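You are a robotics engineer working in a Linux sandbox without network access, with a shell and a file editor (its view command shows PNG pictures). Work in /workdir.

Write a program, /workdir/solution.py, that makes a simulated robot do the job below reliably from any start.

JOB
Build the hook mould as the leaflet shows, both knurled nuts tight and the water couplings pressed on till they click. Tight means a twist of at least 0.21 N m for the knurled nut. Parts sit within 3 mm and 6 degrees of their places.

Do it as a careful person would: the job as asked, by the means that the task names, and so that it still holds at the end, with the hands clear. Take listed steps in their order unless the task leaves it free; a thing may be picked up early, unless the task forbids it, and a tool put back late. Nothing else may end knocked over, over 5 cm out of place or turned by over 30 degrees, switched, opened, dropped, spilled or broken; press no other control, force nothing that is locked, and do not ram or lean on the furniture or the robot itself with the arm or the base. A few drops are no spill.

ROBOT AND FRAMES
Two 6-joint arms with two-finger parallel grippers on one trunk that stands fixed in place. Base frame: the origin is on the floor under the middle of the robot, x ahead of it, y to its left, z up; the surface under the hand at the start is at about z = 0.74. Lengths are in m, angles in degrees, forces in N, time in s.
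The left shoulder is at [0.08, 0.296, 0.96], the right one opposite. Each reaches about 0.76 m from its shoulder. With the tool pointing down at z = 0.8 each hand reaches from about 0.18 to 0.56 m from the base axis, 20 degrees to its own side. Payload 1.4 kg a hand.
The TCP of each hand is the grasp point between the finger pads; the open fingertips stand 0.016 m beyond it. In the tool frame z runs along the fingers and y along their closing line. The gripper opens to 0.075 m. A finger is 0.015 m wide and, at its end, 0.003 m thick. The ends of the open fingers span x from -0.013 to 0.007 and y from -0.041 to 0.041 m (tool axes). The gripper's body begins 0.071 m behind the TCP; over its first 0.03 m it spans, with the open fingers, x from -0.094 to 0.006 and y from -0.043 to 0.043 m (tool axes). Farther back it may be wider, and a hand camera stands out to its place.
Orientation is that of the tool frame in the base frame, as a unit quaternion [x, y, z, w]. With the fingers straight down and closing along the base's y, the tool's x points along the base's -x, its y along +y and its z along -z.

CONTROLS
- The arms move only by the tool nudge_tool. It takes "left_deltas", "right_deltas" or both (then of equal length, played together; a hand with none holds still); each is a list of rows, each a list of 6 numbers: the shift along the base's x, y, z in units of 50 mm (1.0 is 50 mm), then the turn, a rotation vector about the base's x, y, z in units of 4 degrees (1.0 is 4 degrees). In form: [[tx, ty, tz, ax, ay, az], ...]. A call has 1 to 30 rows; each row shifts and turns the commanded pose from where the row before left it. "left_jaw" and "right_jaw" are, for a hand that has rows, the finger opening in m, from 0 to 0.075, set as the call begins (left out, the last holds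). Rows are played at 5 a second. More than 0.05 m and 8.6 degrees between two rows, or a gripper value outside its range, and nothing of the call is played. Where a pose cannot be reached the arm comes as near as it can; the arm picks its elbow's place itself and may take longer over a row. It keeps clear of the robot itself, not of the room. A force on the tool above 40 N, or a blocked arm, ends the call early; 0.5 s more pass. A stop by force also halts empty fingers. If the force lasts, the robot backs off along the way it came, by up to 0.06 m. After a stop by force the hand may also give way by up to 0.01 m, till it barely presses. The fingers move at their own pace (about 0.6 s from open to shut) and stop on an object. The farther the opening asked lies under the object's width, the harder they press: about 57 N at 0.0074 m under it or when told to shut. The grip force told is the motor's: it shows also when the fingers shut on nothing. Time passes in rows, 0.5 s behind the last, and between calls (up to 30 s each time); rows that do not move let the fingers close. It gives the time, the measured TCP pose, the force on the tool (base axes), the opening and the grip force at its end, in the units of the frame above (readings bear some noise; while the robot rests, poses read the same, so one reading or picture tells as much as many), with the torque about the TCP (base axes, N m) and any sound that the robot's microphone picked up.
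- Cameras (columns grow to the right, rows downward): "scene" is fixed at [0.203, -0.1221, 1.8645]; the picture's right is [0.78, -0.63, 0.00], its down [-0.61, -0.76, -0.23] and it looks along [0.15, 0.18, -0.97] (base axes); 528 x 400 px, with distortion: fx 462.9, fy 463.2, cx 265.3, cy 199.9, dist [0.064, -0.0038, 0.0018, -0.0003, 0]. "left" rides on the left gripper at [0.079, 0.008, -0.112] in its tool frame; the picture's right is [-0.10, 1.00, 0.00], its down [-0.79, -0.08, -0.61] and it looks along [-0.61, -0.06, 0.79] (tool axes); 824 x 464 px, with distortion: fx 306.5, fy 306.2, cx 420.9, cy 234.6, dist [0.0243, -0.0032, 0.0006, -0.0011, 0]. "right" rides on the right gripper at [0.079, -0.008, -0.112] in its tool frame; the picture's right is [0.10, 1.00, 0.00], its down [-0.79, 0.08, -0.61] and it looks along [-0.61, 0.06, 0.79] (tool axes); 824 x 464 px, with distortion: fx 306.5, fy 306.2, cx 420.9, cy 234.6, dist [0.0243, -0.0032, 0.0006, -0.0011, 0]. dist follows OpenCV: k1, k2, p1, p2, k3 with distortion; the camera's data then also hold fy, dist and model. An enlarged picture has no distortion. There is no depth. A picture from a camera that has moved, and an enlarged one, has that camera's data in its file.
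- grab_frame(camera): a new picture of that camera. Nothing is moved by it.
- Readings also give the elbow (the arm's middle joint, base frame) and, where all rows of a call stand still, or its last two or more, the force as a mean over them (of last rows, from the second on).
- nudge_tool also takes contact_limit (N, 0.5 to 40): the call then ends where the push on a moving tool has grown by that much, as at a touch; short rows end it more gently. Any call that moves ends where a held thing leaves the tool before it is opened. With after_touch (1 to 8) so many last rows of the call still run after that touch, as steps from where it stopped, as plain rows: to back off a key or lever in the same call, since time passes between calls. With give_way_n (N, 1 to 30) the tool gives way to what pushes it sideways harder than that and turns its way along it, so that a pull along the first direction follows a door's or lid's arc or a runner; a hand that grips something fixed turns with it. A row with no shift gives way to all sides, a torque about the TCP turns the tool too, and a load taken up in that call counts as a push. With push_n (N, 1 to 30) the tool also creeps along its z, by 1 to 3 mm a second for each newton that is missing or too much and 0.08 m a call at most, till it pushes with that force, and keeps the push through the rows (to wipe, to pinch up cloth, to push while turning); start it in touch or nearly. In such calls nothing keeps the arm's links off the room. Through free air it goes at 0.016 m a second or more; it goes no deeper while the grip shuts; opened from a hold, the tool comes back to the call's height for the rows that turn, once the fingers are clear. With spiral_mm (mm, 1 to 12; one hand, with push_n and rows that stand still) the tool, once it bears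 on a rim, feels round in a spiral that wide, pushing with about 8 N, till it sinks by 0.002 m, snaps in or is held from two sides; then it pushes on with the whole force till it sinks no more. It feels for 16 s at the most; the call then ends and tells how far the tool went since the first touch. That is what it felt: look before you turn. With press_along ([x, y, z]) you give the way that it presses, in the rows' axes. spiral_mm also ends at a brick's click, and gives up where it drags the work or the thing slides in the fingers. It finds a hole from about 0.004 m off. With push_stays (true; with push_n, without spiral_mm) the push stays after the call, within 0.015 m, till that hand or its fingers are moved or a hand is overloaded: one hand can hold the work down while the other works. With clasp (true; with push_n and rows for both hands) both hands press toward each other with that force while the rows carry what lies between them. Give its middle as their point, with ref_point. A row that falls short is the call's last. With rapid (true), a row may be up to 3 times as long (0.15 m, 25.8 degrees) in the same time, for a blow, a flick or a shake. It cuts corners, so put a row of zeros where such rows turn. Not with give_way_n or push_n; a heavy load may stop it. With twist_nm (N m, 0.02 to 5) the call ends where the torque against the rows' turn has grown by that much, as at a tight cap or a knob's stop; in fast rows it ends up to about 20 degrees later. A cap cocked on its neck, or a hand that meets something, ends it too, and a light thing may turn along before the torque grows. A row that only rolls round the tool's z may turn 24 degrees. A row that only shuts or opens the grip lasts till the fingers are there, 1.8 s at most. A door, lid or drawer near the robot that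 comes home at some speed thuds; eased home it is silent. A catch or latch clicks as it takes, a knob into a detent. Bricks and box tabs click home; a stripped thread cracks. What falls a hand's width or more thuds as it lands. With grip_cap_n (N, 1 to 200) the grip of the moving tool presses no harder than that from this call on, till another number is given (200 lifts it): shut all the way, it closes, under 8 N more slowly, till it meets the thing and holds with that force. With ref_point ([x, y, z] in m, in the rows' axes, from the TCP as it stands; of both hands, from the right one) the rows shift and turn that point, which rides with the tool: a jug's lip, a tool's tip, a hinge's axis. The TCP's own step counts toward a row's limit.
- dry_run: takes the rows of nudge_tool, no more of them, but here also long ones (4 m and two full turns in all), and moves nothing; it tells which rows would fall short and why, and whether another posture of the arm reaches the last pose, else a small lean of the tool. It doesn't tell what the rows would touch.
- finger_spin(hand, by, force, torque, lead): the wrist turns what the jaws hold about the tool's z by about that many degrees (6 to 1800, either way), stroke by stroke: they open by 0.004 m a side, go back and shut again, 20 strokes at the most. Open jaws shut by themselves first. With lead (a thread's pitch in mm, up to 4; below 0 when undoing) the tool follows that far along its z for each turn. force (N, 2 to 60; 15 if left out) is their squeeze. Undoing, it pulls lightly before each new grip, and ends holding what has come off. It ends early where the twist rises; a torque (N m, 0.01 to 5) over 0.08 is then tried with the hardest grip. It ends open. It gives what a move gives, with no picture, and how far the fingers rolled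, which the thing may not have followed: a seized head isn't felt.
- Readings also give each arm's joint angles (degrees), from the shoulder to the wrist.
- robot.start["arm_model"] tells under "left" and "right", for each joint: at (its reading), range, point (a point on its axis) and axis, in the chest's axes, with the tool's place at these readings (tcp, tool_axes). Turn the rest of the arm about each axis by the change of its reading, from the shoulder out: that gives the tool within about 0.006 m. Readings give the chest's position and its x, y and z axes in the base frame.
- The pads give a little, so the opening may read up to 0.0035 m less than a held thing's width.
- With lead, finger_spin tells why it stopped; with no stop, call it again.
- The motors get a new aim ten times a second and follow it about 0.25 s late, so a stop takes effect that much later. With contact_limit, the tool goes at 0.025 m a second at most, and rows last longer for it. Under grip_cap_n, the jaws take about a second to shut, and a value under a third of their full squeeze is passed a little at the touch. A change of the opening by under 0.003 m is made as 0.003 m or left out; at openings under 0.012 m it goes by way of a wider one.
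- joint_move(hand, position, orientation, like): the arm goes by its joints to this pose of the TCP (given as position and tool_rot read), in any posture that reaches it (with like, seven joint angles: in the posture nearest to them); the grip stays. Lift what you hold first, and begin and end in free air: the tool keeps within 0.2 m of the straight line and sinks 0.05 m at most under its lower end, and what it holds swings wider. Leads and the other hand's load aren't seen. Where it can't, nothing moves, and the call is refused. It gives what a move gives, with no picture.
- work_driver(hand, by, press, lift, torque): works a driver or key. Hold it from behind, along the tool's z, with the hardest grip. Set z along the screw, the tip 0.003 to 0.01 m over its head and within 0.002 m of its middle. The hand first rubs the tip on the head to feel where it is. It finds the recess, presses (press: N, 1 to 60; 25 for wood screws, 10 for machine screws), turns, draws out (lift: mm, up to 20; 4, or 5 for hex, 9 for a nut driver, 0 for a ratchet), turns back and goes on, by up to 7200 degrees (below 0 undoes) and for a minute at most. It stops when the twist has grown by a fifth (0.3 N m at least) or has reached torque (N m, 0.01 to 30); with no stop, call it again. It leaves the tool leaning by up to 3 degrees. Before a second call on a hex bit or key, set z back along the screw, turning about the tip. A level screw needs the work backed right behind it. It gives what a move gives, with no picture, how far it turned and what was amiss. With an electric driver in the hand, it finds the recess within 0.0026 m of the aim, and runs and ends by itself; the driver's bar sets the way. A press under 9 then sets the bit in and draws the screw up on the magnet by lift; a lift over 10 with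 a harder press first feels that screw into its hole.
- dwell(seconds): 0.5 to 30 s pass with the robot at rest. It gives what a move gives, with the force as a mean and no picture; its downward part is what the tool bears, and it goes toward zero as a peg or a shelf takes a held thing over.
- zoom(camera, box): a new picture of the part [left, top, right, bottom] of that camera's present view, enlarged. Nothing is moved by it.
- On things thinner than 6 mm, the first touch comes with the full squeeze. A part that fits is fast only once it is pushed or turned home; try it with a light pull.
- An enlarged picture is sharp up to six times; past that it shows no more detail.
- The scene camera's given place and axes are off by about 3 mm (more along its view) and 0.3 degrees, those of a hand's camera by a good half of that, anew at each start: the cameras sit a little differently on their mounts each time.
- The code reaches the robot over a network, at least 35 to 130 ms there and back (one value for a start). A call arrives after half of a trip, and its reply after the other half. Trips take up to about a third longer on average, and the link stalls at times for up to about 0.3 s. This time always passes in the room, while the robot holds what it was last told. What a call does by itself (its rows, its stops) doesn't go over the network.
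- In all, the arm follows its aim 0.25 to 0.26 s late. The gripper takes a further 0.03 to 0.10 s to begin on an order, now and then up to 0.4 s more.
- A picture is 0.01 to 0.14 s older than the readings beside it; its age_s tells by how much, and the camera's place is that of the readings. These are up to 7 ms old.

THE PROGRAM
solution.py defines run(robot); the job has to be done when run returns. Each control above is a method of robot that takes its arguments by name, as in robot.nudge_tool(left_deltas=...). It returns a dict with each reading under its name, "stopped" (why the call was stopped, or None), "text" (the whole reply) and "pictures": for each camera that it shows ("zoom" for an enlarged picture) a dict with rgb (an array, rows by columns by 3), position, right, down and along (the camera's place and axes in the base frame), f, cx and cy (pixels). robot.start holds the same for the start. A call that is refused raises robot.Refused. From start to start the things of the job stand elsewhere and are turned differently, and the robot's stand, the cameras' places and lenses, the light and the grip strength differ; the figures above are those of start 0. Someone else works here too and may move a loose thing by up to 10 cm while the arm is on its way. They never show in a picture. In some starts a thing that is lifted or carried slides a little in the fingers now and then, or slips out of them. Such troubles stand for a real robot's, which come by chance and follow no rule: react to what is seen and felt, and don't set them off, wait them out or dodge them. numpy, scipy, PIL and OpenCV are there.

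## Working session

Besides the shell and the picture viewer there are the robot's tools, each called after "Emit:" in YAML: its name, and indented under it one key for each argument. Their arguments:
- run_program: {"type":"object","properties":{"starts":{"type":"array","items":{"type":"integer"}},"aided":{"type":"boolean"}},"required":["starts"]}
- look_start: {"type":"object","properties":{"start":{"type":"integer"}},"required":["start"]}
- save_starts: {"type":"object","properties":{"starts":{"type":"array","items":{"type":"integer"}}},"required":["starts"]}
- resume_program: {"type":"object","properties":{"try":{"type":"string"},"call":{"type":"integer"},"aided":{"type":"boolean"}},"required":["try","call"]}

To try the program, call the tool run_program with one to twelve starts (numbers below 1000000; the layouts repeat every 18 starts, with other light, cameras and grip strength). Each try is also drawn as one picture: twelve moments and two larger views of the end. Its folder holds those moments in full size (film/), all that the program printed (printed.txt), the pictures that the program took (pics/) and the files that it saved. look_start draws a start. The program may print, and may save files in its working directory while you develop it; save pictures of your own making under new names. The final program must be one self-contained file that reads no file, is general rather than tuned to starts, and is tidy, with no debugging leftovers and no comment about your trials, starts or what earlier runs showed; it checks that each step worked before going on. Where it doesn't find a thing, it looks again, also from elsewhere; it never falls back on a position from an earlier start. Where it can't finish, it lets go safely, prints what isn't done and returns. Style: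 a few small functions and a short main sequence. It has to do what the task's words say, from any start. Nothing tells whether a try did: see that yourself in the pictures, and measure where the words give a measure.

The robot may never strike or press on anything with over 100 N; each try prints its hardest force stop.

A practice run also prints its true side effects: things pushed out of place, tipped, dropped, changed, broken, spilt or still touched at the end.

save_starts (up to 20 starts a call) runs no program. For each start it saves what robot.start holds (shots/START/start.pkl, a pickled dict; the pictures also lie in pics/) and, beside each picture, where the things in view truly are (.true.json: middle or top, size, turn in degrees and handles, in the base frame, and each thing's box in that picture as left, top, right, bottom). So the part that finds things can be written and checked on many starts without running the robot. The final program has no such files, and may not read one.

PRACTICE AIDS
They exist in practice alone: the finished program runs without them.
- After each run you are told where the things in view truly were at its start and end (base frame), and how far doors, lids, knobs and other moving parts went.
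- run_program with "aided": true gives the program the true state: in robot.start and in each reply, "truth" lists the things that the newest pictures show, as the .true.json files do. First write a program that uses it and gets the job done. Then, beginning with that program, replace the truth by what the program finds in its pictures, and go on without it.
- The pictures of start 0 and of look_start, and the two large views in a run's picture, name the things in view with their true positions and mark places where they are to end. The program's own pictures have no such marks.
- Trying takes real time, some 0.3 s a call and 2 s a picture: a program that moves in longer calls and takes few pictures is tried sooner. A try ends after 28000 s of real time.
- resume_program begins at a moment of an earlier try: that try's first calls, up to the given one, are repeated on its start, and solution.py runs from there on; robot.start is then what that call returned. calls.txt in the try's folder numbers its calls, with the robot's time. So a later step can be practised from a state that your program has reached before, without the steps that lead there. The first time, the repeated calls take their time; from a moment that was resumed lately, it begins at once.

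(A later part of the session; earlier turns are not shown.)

View /workdir/tmp/z.png

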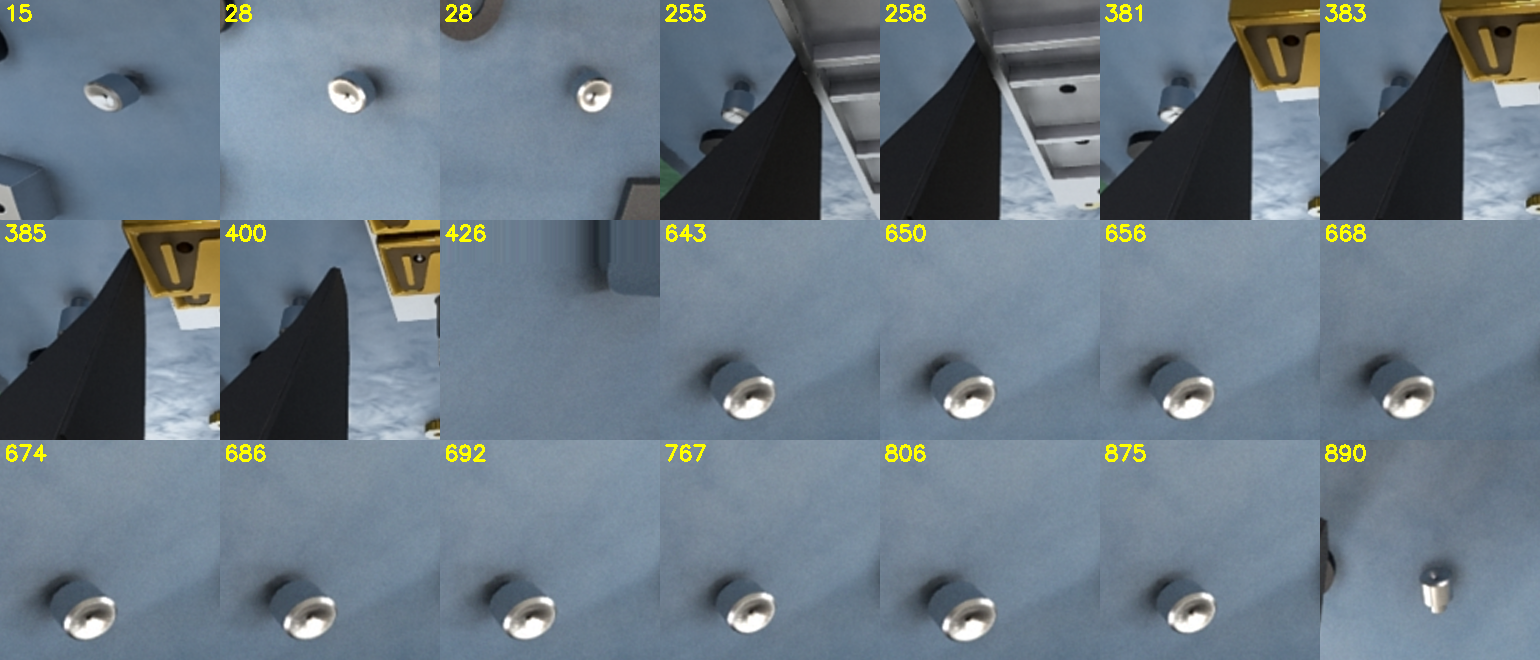

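```bash
cd /workdir && wc -l src/*.py && cat src/h_work.py
```

```text
  174 src/a_geometry.py
   85 src/b_parts.py
  227 src/c_arm.py
  209 src/d_fit.py
  211 src/e_find.py
  212 src/f_world.py
  233 src/g_plan.py
  422 src/h_work.py
 1773 total
# ---------------------------------------------------------------- handling parts

def travel(world, arm, T, jaw=None):
    """Go to a pose (or to joint angles) round all obstacles, once the other arm is out of the way."""
    for other in world.arms:
        if other is not arm and norm(other.aim - parking(other)) > 1:
            other.play(route(world, other, parking(other), other.gap))
    if np.abs(arm.aim - arm.q).max() > (6 if arm.held else 2):
        arm.aim = arm.q
    path = route(world, arm, arm.model.joints(T) if T.ndim == 2 else T, max(arm.gap, jaw or 0))
    arm.play([q + (arm.aim - arm.q) * bool(arm.held) for q in path], jaw=jaw, rest=1)


def parking(arm):
    return np.array([30 * arm.side, -20, 75, 85, 0, 0.0])


def miss(arm, T):
    """How far the fingers, or the ends of what they hold, are off sideways, and how far too high."""
    span = min(arm.held.shape.high[:2].max(), 106) * (TURNS[arm.held.kind] > 0) if arm.held else 10
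    point = (arm.grip if arm.held else PAD)[:3, 3]
    shift = apply(arm.pose, point) - apply(T, point)
    return norm(shift[:2]) + span * np.radians(abs(heading(arm.pose @ inv(T)))), shift[2]


def settle(arm, T, tolerance, tries=7):
    """Work the soft arm onto a pose, but ease off if something holds it up. Gives how far off it stays."""
    goal, sag = arm.model.joints(T), arm.aim - arm.q
    for _ in range(tries):
        aside, above = miss(arm, T)
        if aside < tolerance and abs(above) < tolerance + 0.5:
            break
        if np.abs(arm.aim - arm.q - sag).max() > 4 + (arm.held.shape.high[0] / 20 if arm.held else 0):
            NOTE("PRINT held up", arm.aim - arm.q, sag, aside, above)  #D
            arm.play([arm.q + sag], step=15)
            break
        arm.play([arm.aim + (goal - arm.q) * (1 if norm(goal - arm.q) > 1.5 else 0.8)], step=15)
    return np.abs(miss(arm, T)).max()


def glance(world, arm):
    view = arm.look()
    view.good = world.update(view)
    return view


def survey(world, arm, attempt):
    """Look over the arm's side of the table, each attempt from slightly different places."""
    views = []
    for x, y, yaw in ((250, 90, 0), (250, 370, 0), (380, 390, 0), (430, 420, -90), (430, 220, -90), (360, 110, 0)):
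        arm.play([arm.model.joints(flat(x + 10 * attempt, (y - 35 * attempt) * arm.side, 980, yaw * arm.side) @ DOWN)], jaw=0)
        views.append(arm.look())
    arm.play([parking(arm)])
    return world.calibrate([views[i] for i in (5, 1, 2, 0, 4, 3)])


def pick(world, move):
    arm, body = move.arm, move.body
    planned, gap = body.pose, move.width + 11
    travel(world, arm, raised(planned @ move.grasp, HOVER), jaw=gap)
    body.sigma = max(body.sigma, 2.5)
    view = glance(world, arm)
    if not world.confirm(view, body):
        world.search(view)
        raise Trouble(f"the {body.kind} is not where it was")
    for height, tolerance in ((18, 1.5), (0, 0.9)):
        if not TURNS[body.kind] and lean(body.stance) < 1:
            body.pose = pose(body.pose[:3, 3], planned[:3, :3])
        if settle(arm, raised(body.pose @ move.grasp, height), tolerance) > 4.5 + height / 4:
            raise Trouble(f"the fingers do not get round the {body.kind}")
        if height:
            view = glance(world, arm)
            if (body.share or 0) < 0.35 and not arm.model.blind(arm.q):
                world.confirm(view, body)
                raise Trouble(f"the {body.kind} is no longer there")
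    arm.jaw(0, GRIP.get(body.kind, 200))
    if not 0.25 * move.width < arm.gap < move.width + 2.5:
        raise Trouble(f"the fingers missed the {body.kind}")
    arm.model.loosen(0.1)
    body.sigma = 2
    view = arm.look()
    world.update(view, hints=[Hint(body, (9, 0.3, 9, 9, 9, 9), inv(move.grasp), view.hand, move.grasp @ PAD)])
    world.loose.remove(body)
    arm.held, arm.grip, arm.fit_share = body, inv(view.hand.pose) @ body.pose, max(body.share or 0, 0.6)
    arm.unloaded = arm.model.errors.copy(), arm.model.doubt.copy()
    arm.model.loosen(0.03 + body.shape.high[0] / 600)


def let_go(world, arm, gap, rise):
    """Open the fingers without a jerk and draw them straight up."""
    arm.play([arm.q], step=15)
    if arm.held:
        arm.held, (arm.model.errors, arm.model.doubt) = None, arm.unloaded
    arm.jaw(gap)
    T = arm.pose
    arm.play([arm.model.joints(raised(T, h)) for h in np.linspace(0, rise, 5)[1:]], step=15)


def lower(arm, T, top, bottom):
    """Let the held part down from `top` to `bottom` above its place. Gives the height at which it stays."""
    height = top
    while height > bottom:
        height = max(height - (3 if top - height < 8 else 8), bottom)
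        arm.play([arm.aim + arm.model.joints(raised(T, height)) - arm.q], step=10)
        NOTE("   lower", height, miss(arm, T))  #D
        if miss(arm, T)[1] > height + 4:
            break
    return miss(arm, T)[1]


def bear(arm, T, loads, step=25):
    """Lean on what is touched, over the pose T, with one load (force and torque in base axes) after another."""
    q = arm.model.joints(raised(T, miss(arm, T)[1]))
    give = leverage(q, arm.grip[:3, 3] if arm.held else (0, 0, 16)) / STIFFNESS[:, None]
    arm.play([q + arm.sag + give @ load for load in np.reshape(loads, (-1, 6))], step)
    return miss(arm, T)


def circling(arm, side, down):
    """Loads that press down while they push round in a circle and twist to and fro."""
    twist = side * 0.07 * bool(arm.held and TURNS[arm.held.kind])
    return [(side * np.cos(a), side * np.sin(a), -down, 0, 0, twist * np.sin(2.5 * a)) for a in np.arange(17) * np.pi / 4]


def rub(arm, T):
    """Rub the held part round on what stops it, ever harder, till it sinks or slides too far."""
    start = bear(arm, T, (0, 0, -2.5, 0, 0, 0))[1]
    for side in (0.8, 1.1, 1.4, 1.8, 2.3, 3, 4):
        aside, height = bear(arm, T, circling(arm, side, 2.5))
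        NOTE("   rub", side, aside, height)  #D
        if height < start - 2 or aside > 4 + side:
            break
    return bear(arm, T, (0, 0, -2.5, 0, 0, 0))[1] < start - 2


def clicked(arm):
    return "snap" in arm.heard or "click" in arm.heard


def press(arm, T, force):
    """Press the held part home, ever harder, till it clicks or the force is reached."""
    for down in np.linspace(0, force, 4)[1:] if force <= 20 else (8, 15, 20, 24, force):
        bear(arm, T, circling(arm, 1.5, down))
        NOTE("   press", down, miss(arm, T), arm.heard)  #D
        if clicked(arm):
            break
    return bear(arm, T, (0, 0, 0, 0, 0, 0))[1]


def line_up(world, arm, target, height, tolerance):
    """Bring the held part over its place, by sight."""
    for above in (height + 8, height, height):
        settle(arm, raised(target() @ inv(arm.grip), above), tolerance + (above - height) / 8)
        glance(world, arm)
        NOTE("   lined", above, miss(arm, target() @ inv(arm.grip)))  #D
        if above == height and miss(arm, target() @ inv(arm.grip))[0] < tolerance:
            break
    settle(arm, raised(target() @ inv(arm.grip), height), tolerance)
    arm.sag = arm.aim - arm.q


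def put_in(world, move, seat):
    arm, body = move.arm, move.body
    tolerance = PLAY.get(body.kind, 0.9)

    def target():
        return seat.nearest(move.goal)

    settle(arm, raised(arm.pose, 25), 3)
    side = target() @ inv(arm.grip) @ pose((0, 45 * (body.shape.high[0] > 50), 0))
    travel(world, arm, raised(side, seat.entry + 18))
    glance(world, arm)
    for attempt in range(4):
        line_up(world, arm, target, seat.entry + 2.5, tolerance)
        T, arm.heard = target() @ inv(arm.grip), ""
        height = lower(arm, T, seat.entry + 2.5, -4)
        snug = SNUG.get(body.kind, 1)
        while height > snug and rub(arm, T):
            height = lower(arm, T, miss(arm, T)[1], -4)
        if height < snug + 2.5:
            height = press(arm, T, PRESS.get(body.kind, 6))
        NOTE("   ended", height)  #D
        if clicked(arm) if body.kind == "coupling" else height < seat.lift + (5.8 if body.shape.high[0] > 50 else 3.2):
            break
        arm.play([arm.model.joints(raised(T, seat.entry + 8)) + arm.sag], step=10)
    else:
        raise Trouble(f"the {body.kind} does not go in")
    body.pose, world.built[body] = arm.pose @ arm.grip, seat
    body.pose = raised(seat.nearest(body.pose), seat.lift)
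    let_go(world, arm, move.width + 7, 45)
    inspect(world, arm, body)


def twist(arm, path, size):
    """Turn the gripped nut along a path, `size` waypoints at a time. Gives how far it went and the last torque."""
    for k in range(size, len(path) + size - 1, size):
        try:
            arm.play(path[k - size + 1:k + 1], step=26)
        except Trouble:
            return k, 0
        torque = STIFFNESS[5] * (arm.aim - arm.sag - arm.q)[5]
        NOTE("   stroke", k, "gap", arm.gap, torque, arm.aim - arm.sag - arm.q, np.array(arm.reply[arm.name + "_moment"]))  #D
        if torque > TIGHT:
            break
    return k, torque


def screw(world, nut, chance, till=None):
    """Turn a nut down to `till` mm above its seat, or till it is tight. Tells whether it already was."""
    (arm, hands), seat = stroke(world, nut, chance), world.built[nut]
    travel(world, arm, raised(pose(nut.pose[:3, 3]) @ hands[0], 28), jaw=44)
    for count in range(16):
        nut.sigma = 1.5
        if glance(world, arm).good and (nut.share or 0) > 0.4:
            seat.lift = max((inv(seat.nearest(nut.pose)) @ nut.pose)[2, 3], 0)
        nut.pose, nut.sigma = raised(pose(nut.pose[:3, 3] * (1, 1, 0)), seat.nearest(nut.pose)[2, 3] + seat.lift), 0.5
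        NOTE("   nut", count, seat.lift)  #D
        if till and seat.lift < till:
            return let_go(world, arm, 44, 30)
        poses = [raised(nut.pose @ H, max(-seat.lift, -k / 30)) for k, H in enumerate(hands)]
        if not count:
            settle(arm, raised(poses[0], 17), 2.5)
        if settle(arm, poses[0], 1.5) > 4:
            raise Trouble("the fingers do not get round a nut")
        arm.sag = arm.aim - arm.q
        path = [arm.model.joints(T) + arm.sag for T in poses]
        arm.jaw(0)
        if not 25 < arm.gap < 32:
            raise Trouble("the fingers missed a nut")
        k, torque = twist(arm, path, len(path) - 1 if seat.lift > 2.3 else 2)
        if torque > TIGHT and seat.lift < 2.3:
            let_go(world, arm, 44, 30)
            return count == 0 and k <= 4
        arm.play([arm.q + arm.sag], step=15)
        arm.jaw(44)
        arm.play(path[:k][::-1], step=26)
        seat.lift = max(seat.lift - k / 30, 0)
    raise Trouble("a nut does not get tight")


def tighten(world):
    """Bring both nuts near the cover, which one alone would tip; then tighten them in turn till both stay tight."""
    nuts, turns, failures = [b for b in world.built if b.kind == "nut"], 0, 0
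    while turns < 10 and failures < 5:
        try:
            if screw(world, nuts[turns % 2], 6 * failures, 2.3 if turns < 2 else None) and turns > 2:
                return True
            turns += 1
        except Trouble as trouble:
            print(trouble)
            clear_hands(world)
            failures += 1
    return False


def inspect(world, arm, body):
    """Check that a built-in part has gone right down; a plate is looked at from the side."""
    seat = world.built[body]
    for again in (body.shape.high[0] > 50, True):
        if again:
            arm, T = lookout(world, body.pose[:3, 3], 210, heading(world.base.pose))
            travel(world, arm, T, jaw=70)
        body.sigma = 1.5
        glance(world, arm)
        body.sigma = 0.2
        NOTE("   seated", body.share, seat.rise(body), to_twist(inv(seat.nearest(body.pose)) @ body.pose))  #D
        if seat.rise(body) < 2.5 and (body.share or 0) > 0.45:
            return True
    return False


def put_down(world, move):
    arm, body = move.arm, move.body
    T = move.goal @ inv(arm.grip)
    if move.drags:
        arm.play([arm.model.joints(P @ inv(arm.grip)) for P in between(body.pose, move.goal, 12)], step=10)
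    else:
        settle(arm, raised(arm.pose, 25), 3)
        travel(world, arm, raised(T, 25))
        glance(world, arm)
        settle(arm, raised(T, 6), 2)
        lower(arm, T, 6, -12)
    body.pose, body.stance, body.sigma, body.perched = arm.pose @ arm.grip, move.stance, 3, False
    body.pose = body.footing() @ body.stance
    world.loose.append(body)
    world.fallen.add(body.kind)
    let_go(world, arm, move.width + 9, 45)
    glance(world, arm)


def clear_hands(world):
    """Open the fingers of the hand at work and lift it."""
    for arm in [a for a in world.arms if norm(a.aim - parking(a)) > 1] * 3:
        try:
            return let_go(world, arm, max(arm.gap + 10, 30), 30)
        except Trouble as trouble:
            print(trouble)


def recover(world, move, slipped):
    """Leave the hand empty and clear of everything after a step has failed."""
    arm, body = move.arm, move.body
    if not slipped:
        world.failures.append((arm, move.origin[0] @ move.grasp))
    if arm.held and not slipped and arm.gap > 0.25 * move.width:
        (move.goal, move.stance), move.drags = move.origin, False
        try:
            return put_down(world, move)
        except Trouble as trouble:
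            print(trouble)
    if arm.held:
        body.pose = arm.pose @ arm.grip
        world.lose(body, dropped=True)
    clear_hands(world)


def hunt(world, kind):
    """Look for a missing part: round the place where it was last, then all over the table."""
    grid = np.array([(x, y, TABLE) for x in (270, 430, 590) for y in range(-525, 526, 150)])
    last = np.r_[world.lost_at.get(kind, world.base.pose[:3, 3])[:2], TABLE]
    around = [last + (70 * k * np.cos(a), 70 * k * np.sin(a), 0) for k, a in zip((0, 0, 1, 1, 1, 1), np.arange(6) * np.pi / 2)]
    for point in [*around, *grid[np.argsort(norm(grid - last))]]:
        arm, T = lookout(world, point, RANDOM.uniform(220, 280))
        if arm:
            travel(world, arm, T, jaw=70)
            view = glance(world, arm)
            if view.good:
                world.search(view, kind)
        if any(b.kind == kind for b in world.loose):
            return
    world.fallen.add(kind)
    raise Trouble(f"no {kind} was found")


TIGHT = 0.35  # N m at the wrist, of which its friction takes less than 0.1
GRIP = {"spring": 20}
PRESS = {"nut": 3, "insert": 20, "runner bar": 15, "spring": 3, "bush": 15, "ring": 15, "coupling": 28}
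SNUG = {"insert": 4.7, "runner bar": 4.7, "spring": 4.7, "bush": 8.3, "ring": 4.7, "coupling": 6.5, "nut": 10.5}
PLAY = {"insert": 0.8, "runner bar": 0.6, "bush": 0.6, "ring": 0.8}
STEPS = (  # part, the part that carries it, its places on that, height above them of the first touch
    ("spacer", "base", [flat(k * POST, 0, 16) for k in (-1, 1)], 82),
    ("ejector plate", "base", [flat(0, 0, 16)], 30),
    ("spring", "base", [flat(k * GUIDE, 0, 26) for k in (-1, 1)], 18),
    ("pocket plate", "base", [flat(0, 0, 46)], 52),
    ("insert", "pocket plate", [flat(x, 0, 10, 180 * (x < 0)) for x in POCKETS], 15),
    ("runner bar", "pocket plate", [flat(0, 0, 10)], 6),
    ("cover plate", "base", [flat(0, 0, 72)], 26),
    ("nut", "base", [flat(k * POST, 0, 84) for k in (-1, 1)], 14),
    ("bush", "cover plate", [flat(0, 0, 0.5)], 11.5),
    ("ring", "bush", [flat(0, 0, 11.5)], 18.5),
    ("coupling", "cover plate", [flat(k * NIPPLE, 0, 12) for k in (-1, 1)], 10),
)


def open_seats(world, kind, carrier, places, entry):
    anchor = next(b for b in world.bodies() if b.kind == carrier)
    taken = [seat.place for seat in world.built.values()]
    return [Seat(kind, anchor, place, entry) for place in places if not any(place is t for t in taken)]


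def choose(world, seats):
    goals = [T for seat in seats for T in seat.poses()]
    bodies = [b for b in world.loose if b.kind == seats[0].kind]
    move = min((Planner(world, b, goals, seats[0].entry + 20).best() for b in bodies), key=lambda m: m.cost)
    if not np.isfinite(move.cost):
        world.loose.remove(move.body)
        world.lose(move.body)
        raise Trouble(f"there is no way to take the {move.body.kind}")
    return move, min(seats, key=lambda s: norm((s.poses()[0] - move.goal)[:3, 3]))


def build(world, step):
    kind = step[0]
    for _ in range(4 * len(step[2]) + 6):
        seats, move = open_seats(world, *step), None
        if not seats:
            return True
        MARK(world, kind)  #D
        try:
            if not any(b.kind == kind for b in world.loose):
                hunt(world, kind)
            move, seat = choose(world, seats)
            PLAN(world, move)  #D
            pick(world, move)
            put_in(world, move, seat) if move.stance is None else put_down(world, move)
            world.failures.clear()
        except Trouble as trouble:
            print(trouble)
            if move:
                recover(world, move, "left the tool" in str(trouble))
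    return False


def assemble(world):
    """Do the leaflet's steps in their order. Gives what is left undone."""
    undone = []
    for k, step in enumerate(STEPS):
        if step[0] == STOP: return MARK(world, STOP)  #D
        if not build(world, step):
            return undone + [f"the {later[0]}" for later in STEPS[k:]]
        if step[0] == "nut" and not tighten(world):
            undone.append("tightening the nuts")
    return undone


def withdraw(world):
    for arm in world.arms:
        try:
            arm.play(route(world, arm, parking(arm), arm.gap) if world.base else [parking(arm)])
        except Trouble as trouble:
            print(trouble)


def run(robot):
    world = World([Arm(robot, name) for name in ("left", "right")])
    withdraw(world)
    if all(any(survey(world, arm, attempt) for attempt in range(4)) for arm in world.arms):
        undone = assemble(world)
    else:
        undone = ["everything, as the mould base was not found"]
    withdraw(world)
    print("Not done: " + ", ".join(undone) if undone else "The mould is built.")
```

```bash
cd /workdir && cat src/f_world.py && cat harness.py && cat plain.py && cat build.py
```

```text
class World:
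    """What the robot believes: the base, the loose things on the table and the parts built in."""

    def __init__(self, arms):
        self.arms, self.base, self.loose, self.built = arms, None, [], {}
        self.table, self.fallen, self.lost_at = np.zeros(GRID.shape[:2], np.uint8), set(), {}
        self.dropped, self.failures = {}, []

    def bodies(self):
        return [self.base, *self.built, *self.loose]

    def missing(self, kind):
        held = [arm.held for arm in self.arms if arm.held]
        return COUNTS[kind] - sum(b.kind == kind for b in self.bodies() + held)

    def cloud(self, without=None):
        """Points on all obstacles. Far places where no table was seen count as the leaflet's slope."""
        unknown = cv2.morphologyEx(np.uint8(GRID[..., 0] > 540) * (1 - self.table), cv2.MORPH_OPEN, np.ones((9, 9)))
        depth = 5 * cv2.distanceTransform(unknown, cv2.DIST_L2, 3)[::2, ::2]
        slope = (GRID[::2, ::2] + depth[..., None] * (0, 0, 1.7))[(depth > 0) & (depth < 130)]
        return np.vstack([slope] + [apply(b.pose, b.shape.skin) for b in self.bodies() if b is not without])

    def calibrate(self, views):
        """Learn a fresh arm's errors from its views of the base, and find the things in them."""
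        best = 0, None, None
        for view in views:
            best = max(best, (*find_base(view), view), key=lambda b: b[0])
            if best[0] > 50:
                break
        merit, seen_from_base, view = best
        if merit < 25:
            return False
        if self.base is None:
            T = view.hand.pose @ inv(seen_from_base)
            self.base = Body("base", flat(*T[:2, 3], TABLE, heading(T)))
        options = [self.base.pose @ flat(0, 0, 0, a) @ seen_from_base for a in (0, 180)]
        self.update(view, min(options, key=lambda T: norm(to_twist(inv(T) @ view.hand.pose))))
        self.search(view)
        done, rest = [view], [v for v in views if v is not view]
        while rest:
            view = min(rest, key=lambda v: min(norm(v.q - d.q) for d in done))
            rest.remove(view)
            if self.update(view):
                self.search(view)
                done.append(view)
        return True

    def update(self, view, start=None, hints=()):
        """Fit the hand, what it holds and everything it sees. Tells whether the picture bears that out."""
        arm, hand = view.arm, view.hand
        expected, prior, held = arm.model.tool(view.q), arm.model.expect(view.q), [arm.held] if arm.held else []
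        hand.pose = expected if start is None else start
        if start is None and np.trace(prior[:3, :3]) > 6 and not held:
            hand.pose = inv(align(view, self.bodies(), [hand], hand.pose, prior)) @ hand.pose
        if start is None and self.astray(view, Hint(hand, prior, expected)):
            arm.model.loosen(0.5)
            prior = arm.model.expect(view.q)
        hints = [Hint(hand, prior, expected), *hints]
        for body in held:
            arm.feel(view)
            hints.append(Hint(body, np.full(6, 0.1), arm.grip, hand))
        bodies = [b for b in self.bodies() if b is self.base or view.inside(view.project(apply(b.pose, b.shape.skin[::5])), -20).any()] + held
        before, eye = {b: b.pose for b in bodies}, view.camera[:3, 3]
        hints += [resting(b, b.sigma, eye) for b in bodies if b in self.loose]
        hints += [self.built[b].hint(b) for b in bodies if b in self.built]
        result = fit([view], bodies, hints, [hand], reaches=(7, 4, 2))
        share = result.overall
        for body in bodies:
            body.share = result.share[body] if result.seen[body] > min(0.12 * len(body.shape.points), 12) else None
            if share < 0.45 or result.share[body] < 0.45 or (held and body in self.loose):
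                body.pose = before[body]
            elif body in self.loose:
                body.drop(eye)
                body.sigma = 0.6 + np.trace(result.covariance[body][:2, :2] / 2) ** 0.5
        SEEN(self, view, bodies, result, share)  #D
        if share < 0.45:
            return False
        arm.model.learn(view.q, hand.pose, result.covariance[hand])
        self.chart(view)
        return True

    def astray(self, view, hint):
        """Where the mould fits badly, try the hand some way off its expected pose, then the mould shifted on the table.

        Tells whether it was the hand, which is then put there.
        """
        arm, hand, mould, start = view.arm, view.hand, [self.base, *self.built], view.hand.pose
        others = [hand, *self.loose] + [Body(b.kind, start @ arm.grip) for b in [arm.held] if b]
        first, slid = fit([view], mould, [hint], others, (5, 2)), carry_twist(inv(self.base.pose) @ start) * (20, 20, 0, 0, 0, 7)
        wide = np.diag([3, 3, 3, 0.7, 0.7, 0.7]) ** 2
        for doubt in (wide, slid @ slid.T + wide / 9) if first.overall < 0.55 and sum(first.seen.values()) > 120 else ():
            hand.pose = start
            hand.pose = inv(align(view, mould, others, start, doubt)) @ start
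            share = fit([view], mould, [Hint(hand, doubt, start)], others, (5, 2)).overall
            NOTE("   astray", first.overall, share, to_twist(inv(start) @ hand.pose))  #D
            if doubt is wide and share > max(first.overall + 0.1, 0.5):
                return True
            if share > max(first.overall + 0.2, 0.58):
                shift = Body("base", start @ inv(hand.pose) @ self.base.pose).footing() @ inv(self.base.pose)
                NOTE("PRINT mould shifted", to_twist(inv(self.base.pose) @ shift @ self.base.pose))  #D
                for body in mould:
                    body.pose = shift @ body.pose
        hand.pose = start
        return False

    def chart(self, view):
        """Mark where the view shows the bare table or a known thing on it."""
        tints = unexplained(view, [view.hand])
        near = norm(GRID - view.camera[:3, 3]) < 2.5 * (view.camera[2, 3] - TABLE)
        bare = np.uint8(near & (tints_at(view, tints, GRID) == BARE))
        self.table |= cv2.morphologyEx(bare, cv2.MORPH_OPEN, np.ones((5, 5)))
        for body in [self.base, *self.loose]:
            outline = cv2.convexHull(cells(apply(body.pose, np.vstack(body.shape.corners))).round().astype(np.int32))
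            cv2.polylines(cv2.fillConvexPoly(self.table, outline, 1), [outline], True, 1, 5)

    def find(self, view, kinds, near=None, belief=None):
        """The thing of these kinds that the picture shows best besides the known bodies, if any.

        A belief takes part with a head start; a part that fell may lie in any stance, and on other things.
        """
        known, guesses = [*self.bodies(), view.hand], []
        tints = unexplained(view, known)
        for kind in kinds:
            for stance in STANCES[kind] if kind in self.fallen else STANCES[kind][:1]:
                guesses += candidates(view, tints, kind, stance, near)
                if kind in self.dropped:
                    guesses += candidates(view, tints, kind, stance, near, self.relief())
            if kind in self.dropped and (near is None or norm((self.dropped[kind][:3, 3] - near)[:2]) < 25):
                guesses += beneath(view, kind, self.dropped[kind])
        found = [(merit(view, tints, body, known), body) for body in guesses]
        if belief:
            twin = Body(belief.kind, belief.pose, belief.stance, perched=belief.perched)
            found.append((1.12 * merit(view, tints, twin, known, 0.17), belief))
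        return max([(0, None), *found], key=lambda f: f[0])[1]

    def relief(self):
        """How high the known things stand on each cell of GRID."""
        points = np.vstack([apply(b.pose, b.shape.skin) for b in self.bodies()])
        return cv2.morphologyEx(heights(points), cv2.MORPH_CLOSE, np.ones((3, 3)))

    def search(self, view, wanted=None):
        """Look again at the things that fit badly, forget those that are gone, and look for the missing."""
        for body in [b for b in self.loose if b.share is not None and b.share < 0.6]:
            self.loose.remove(body)
            tints = unexplained(view, [*self.bodies(), view.hand])
            if likeness(view, tints, body.shape, body.stance, body.footing()[None], 100)[0] > 0.33:
                near = body.footing()[:3, 3] if body.share > 0.35 or COUNTS[body.kind] > 1 else None
                self.loose.append(self.find(view, lookalikes(body.kind, wanted), near, body) or body)
            else:
                self.lost_at[body.kind] = body.pose[:3, 3]
        for kind in SHAPES:
            while self.missing(kind) > 0 and (body := self.find(view, [kind])):
                self.loose.append(body)
        for body in self.loose:
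            body.share = None

    def confirm(self, view, body):
        """Does a close view show the body about as it is believed to lie? If not, the belief is replaced."""
        self.loose.remove(body)
        best = self.find(view, lookalikes(body.kind), body.footing()[:3, 3], body)
        if best and best.kind == body.kind and best.stance is body.stance and best.perched == body.perched:
            yaw = yaw_between(best, body)
            if abs(yaw) < 8 and norm(best.pose[:3, 3] - body.pose[:3, 3]) < 12:
                yaw += heading(body.footing()) - heading(best.footing())
                body.pose, best = best.footing() @ flat(0, 0, 0, yaw) @ body.stance, body
        self.loose.append(best) if best else self.lose(body)
        return best is body

    def lose(self, body, dropped=False):
        """Note where a part was last; from now on it may lie in any stance."""
        self.lost_at[body.kind] = body.pose[:3, 3]
        self.fallen.add(body.kind)
        if dropped:
            self.dropped[body.kind] = body.pose


def lookalikes(kind, wanted=None):
    """The kinds for which a thing may have been taken by mistake."""
    return [k for k, shape in SHAPES.items() if shape.tint == SHAPES[kind].tint and (k in (kind, wanted) or shape.tint == BLUE)]


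def yaw_between(a, b):
    period = (TURNS[a.kind] or 1e-3) if lean(a.stance) < 1 else 360
    return (heading(a.footing()) - heading(b.footing()) + period / 2) % period - period / 2


class Seat:
    """Where a part belongs on an anchor, and how far above that it first meets a post, pin or rim."""

    def __init__(self, kind, anchor, place, entry):
        self.kind, self.anchor, self.place, self.entry = kind, anchor, place, entry
        self.lift = 9 if kind == "nut" else 0

    def poses(self):
        return [self.anchor.pose @ self.place @ flat(0, 0, 0, a) for a in range(0, 360, TURNS[self.kind] or 15)]

    def nearest(self, T):
        """The one of the seat's equivalent poses that is most like T."""
        place, period = self.anchor.pose @ self.place, TURNS[self.kind] or 1e-3
        return place @ flat(0, 0, 0, round(heading(inv(place) @ T) / period) * period)

    def rise(self, body):
        """How far the body's highest corner stands above its place."""
        T = inv(self.nearest(body.pose)) @ body.pose
        return T[2, 3] - self.lift + np.abs(T[2, :2]) @ body.shape.high[:2]

    def hint(self, body):
        size = body.shape.high[:2].max()
        doubt = 0.4, 0.4, body.sigma, 50 * body.sigma / size, 50 * body.sigma / size, 20 / size
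        return Hint(body, doubt, inv(self.anchor.pose) @ raised(self.nearest(body.pose), self.lift), self.anchor)


from vdev import *
import vdev
CAP=1750
class Counted:
    def __init__(s,robot): s.robot,s.n,s.start,s.Refused,s.time,s.truth=robot,0,robot.start,robot.Refused,0,[]
    def __getattr__(s,name):
        def call(**k):
            if s.n>CAP: raise SystemExit('call cap')
            r=getattr(s.robot,name)(**k);s.n+=1
            s.time=r.get('time_s',s.time)
            if r.get('truth') is not None and name=='grab_frame': s.truth=r['truth']
            if 'heard' in r['text']: log('keys',[k for k in r if not k.startswith(('left','right'))],r.get('heard'))
            if r.get('stopped') or 'short' in r['text'] or 'heard' in r['text'] or name not in('nudge_tool','grab_frame'): log('  !',name,r.get('stopped'),brief(r['text']))
            return r
        return call
def brief(t): return ' | '.join(l for l in t.split('\n') if not l.startswith(('left_','right_','chest','time_s','stop','left joints','right joints')))[:300]
def fmt(x): return f'{x:.2f}' if isinstance(x,float) else '('+' '.join(f'{v:.1f}' for v in x)+')' if isinstance(x,(tuple,np.ndarray)) else str(x)
def log(*a): print(R.n,*map(fmt,a),file=LOG,flush=True)
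def true_pose(w,b):
    T=R.truth['things'] if isinstance(R.truth,dict) else R.truth
    if not T: return ''
    base=[t for t in T if t['name']=='mould base'];B=getattr(w,'tb',None)
    if base: B=w.tb=flat(base[0]['centre'][0]*1e3,base[0]['centre'][1]*1e3,TABLE,base[0]['yaw'])
    if B is None: return ''
    G=min((w.base.pose@flat(0,0,0,a)@inv(B) for a in (0,180)),key=lambda G:abs(heading(G)))
    c=apply(b.pose,(0,0,{'cover plate':22,'ejector plate':55,'bush':30}.get(b.kind,b.shape.high[2])/2));L=[(apply(G,np.array(t['centre'])*1e3)-c,t) for t in T if NAMES.get(t['name'])==b.kind]
    if not L: return ''
    d,t=min(L,key=lambda x:norm(x[0]));return 'true'+fmt(np.r_[d,(t['yaw']+heading(G)-heading(b.pose)+90)%180-90 if TURNS[b.kind] else 0,t['tilt']-lean(b.pose)])
def seen(w,view,bodies,res,share):
    b=view.arm.held or getattr(w,'focus',None);a=view.arm
    log('  look',a.name[0],f'{share:.2f}/{sum(res.seen.values()):.0f}','hand',to_twist(inv(a.model.tool(view.q))@view.hand.pose),*([b.kind,f'{res.share[b]:.2f}/{res.seen[b]:.0f}',true_pose(w,b)] if b in bodies else []),*[f'{x.kind}:{res.share[x]:.2f}' for x in bodies if res.share[x]<0.45 and res.seen[x]>10])
    VIEWS.append(dict(n=R.n,arm=a.name,q=view.q,gap=a.gap,mount=a.mount,hand=view.hand.pose,held=a.held and bodies.index(a.held),bodies=[(x.kind,x.pose,x.stance) for x in bodies],file=getattr(view,'file',None)))
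    cv2.imwrite(f'ov/{R.n:04d}.jpg',draw(view,bodies,[view.hand],2))
def mark(w,k):
    save_world(w,f'w_{R.n}.pkl');log('MARK',k,f't={R.time:.0f} cpu={time.process_time():.0f}')
def plan(w,m):
    w.focus=m.body;H=m.body.pose@m.grasp
    log('PLAN',m.arm.name,m.body.kind,m.body.pose[:2,3],'cost',float(m.cost),'w',m.width,'tilt',round(180-lean(H)),'to',m.goal[:2,3],f'stage {lean(m.body.stance):.0f}>{lean(m.stance):.0f}' if m.stance is not None else '', 'tilt',round(180-lean(m.goal@m.grasp)))
def call(a):
    FT.append((R.n,a.name,a.aim.copy(),a.q.copy(),a.reply[a.name+'_ft_force'],a.reply[a.name+'_moment'],a.held and a.held.kind))
    if np.abs(a.aim-a.q).max()>5: log('  lag',a.aim-a.q,a.q)
FT=[];VIEWS=[]
_look=Arm.look
def look(a,*k):
    v=_look(a,*k);v.file=max(glob.glob('pics/*.png'),key=lambda f:int(os.path.basename(f).split('_')[0]));return v
Arm.look=look
def go(robot,main=None):
    global R,LOG
    R=Counted(robot);LOG=open('log.txt','w');os.makedirs('ov',exist_ok=True)
    vdev.NOTE,vdev.SEEN,vdev.MARK,vdev.PLAN,vdev.CALL=log,seen,mark,plan,call
    vdev.print=lambda *a:(log('PRINT',*a),print(R.n,*a))
    try:
        if robot.start.get('time_s',1)>0:
            f=open('/workdir/tmp/resume.txt').read().strip()
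            R.n=int(f[:-4].split('_')[-1]);log('resume',f);w=load_world('/workdir/'+f,R)
            (main or vdev.assemble)(w)
        else: vdev.run(R)
    except SystemExit: log('PRINT call cap')
    finally: log('rss',__import__('resource').getrusage(0).ru_maxrss//1024);pickle.dump(FT,open('ft.pkl','wb'));pickle.dump(VIEWS,open('views.pkl','wb'));log('END cpu',time.process_time())
import sys
sys.path.insert(0,'/workdir')
import harness,vdev
def run(robot): harness.go(robot)
import glob,re,sys
s='\n\n'.join(open(f).read().strip('\n')+'\n' for f in sorted(glob.glob('/workdir/src/*.py')))
s=''.join(l for l in s.splitlines(True) if not l.rstrip().endswith('#D'))
open('/workdir/'+(sys.argv[1] if len(sys.argv)>1 else 'solution.py'),'w').write(s)
print(len(s.splitlines()),'lines; longest',max(map(len,s.splitlines())))
```

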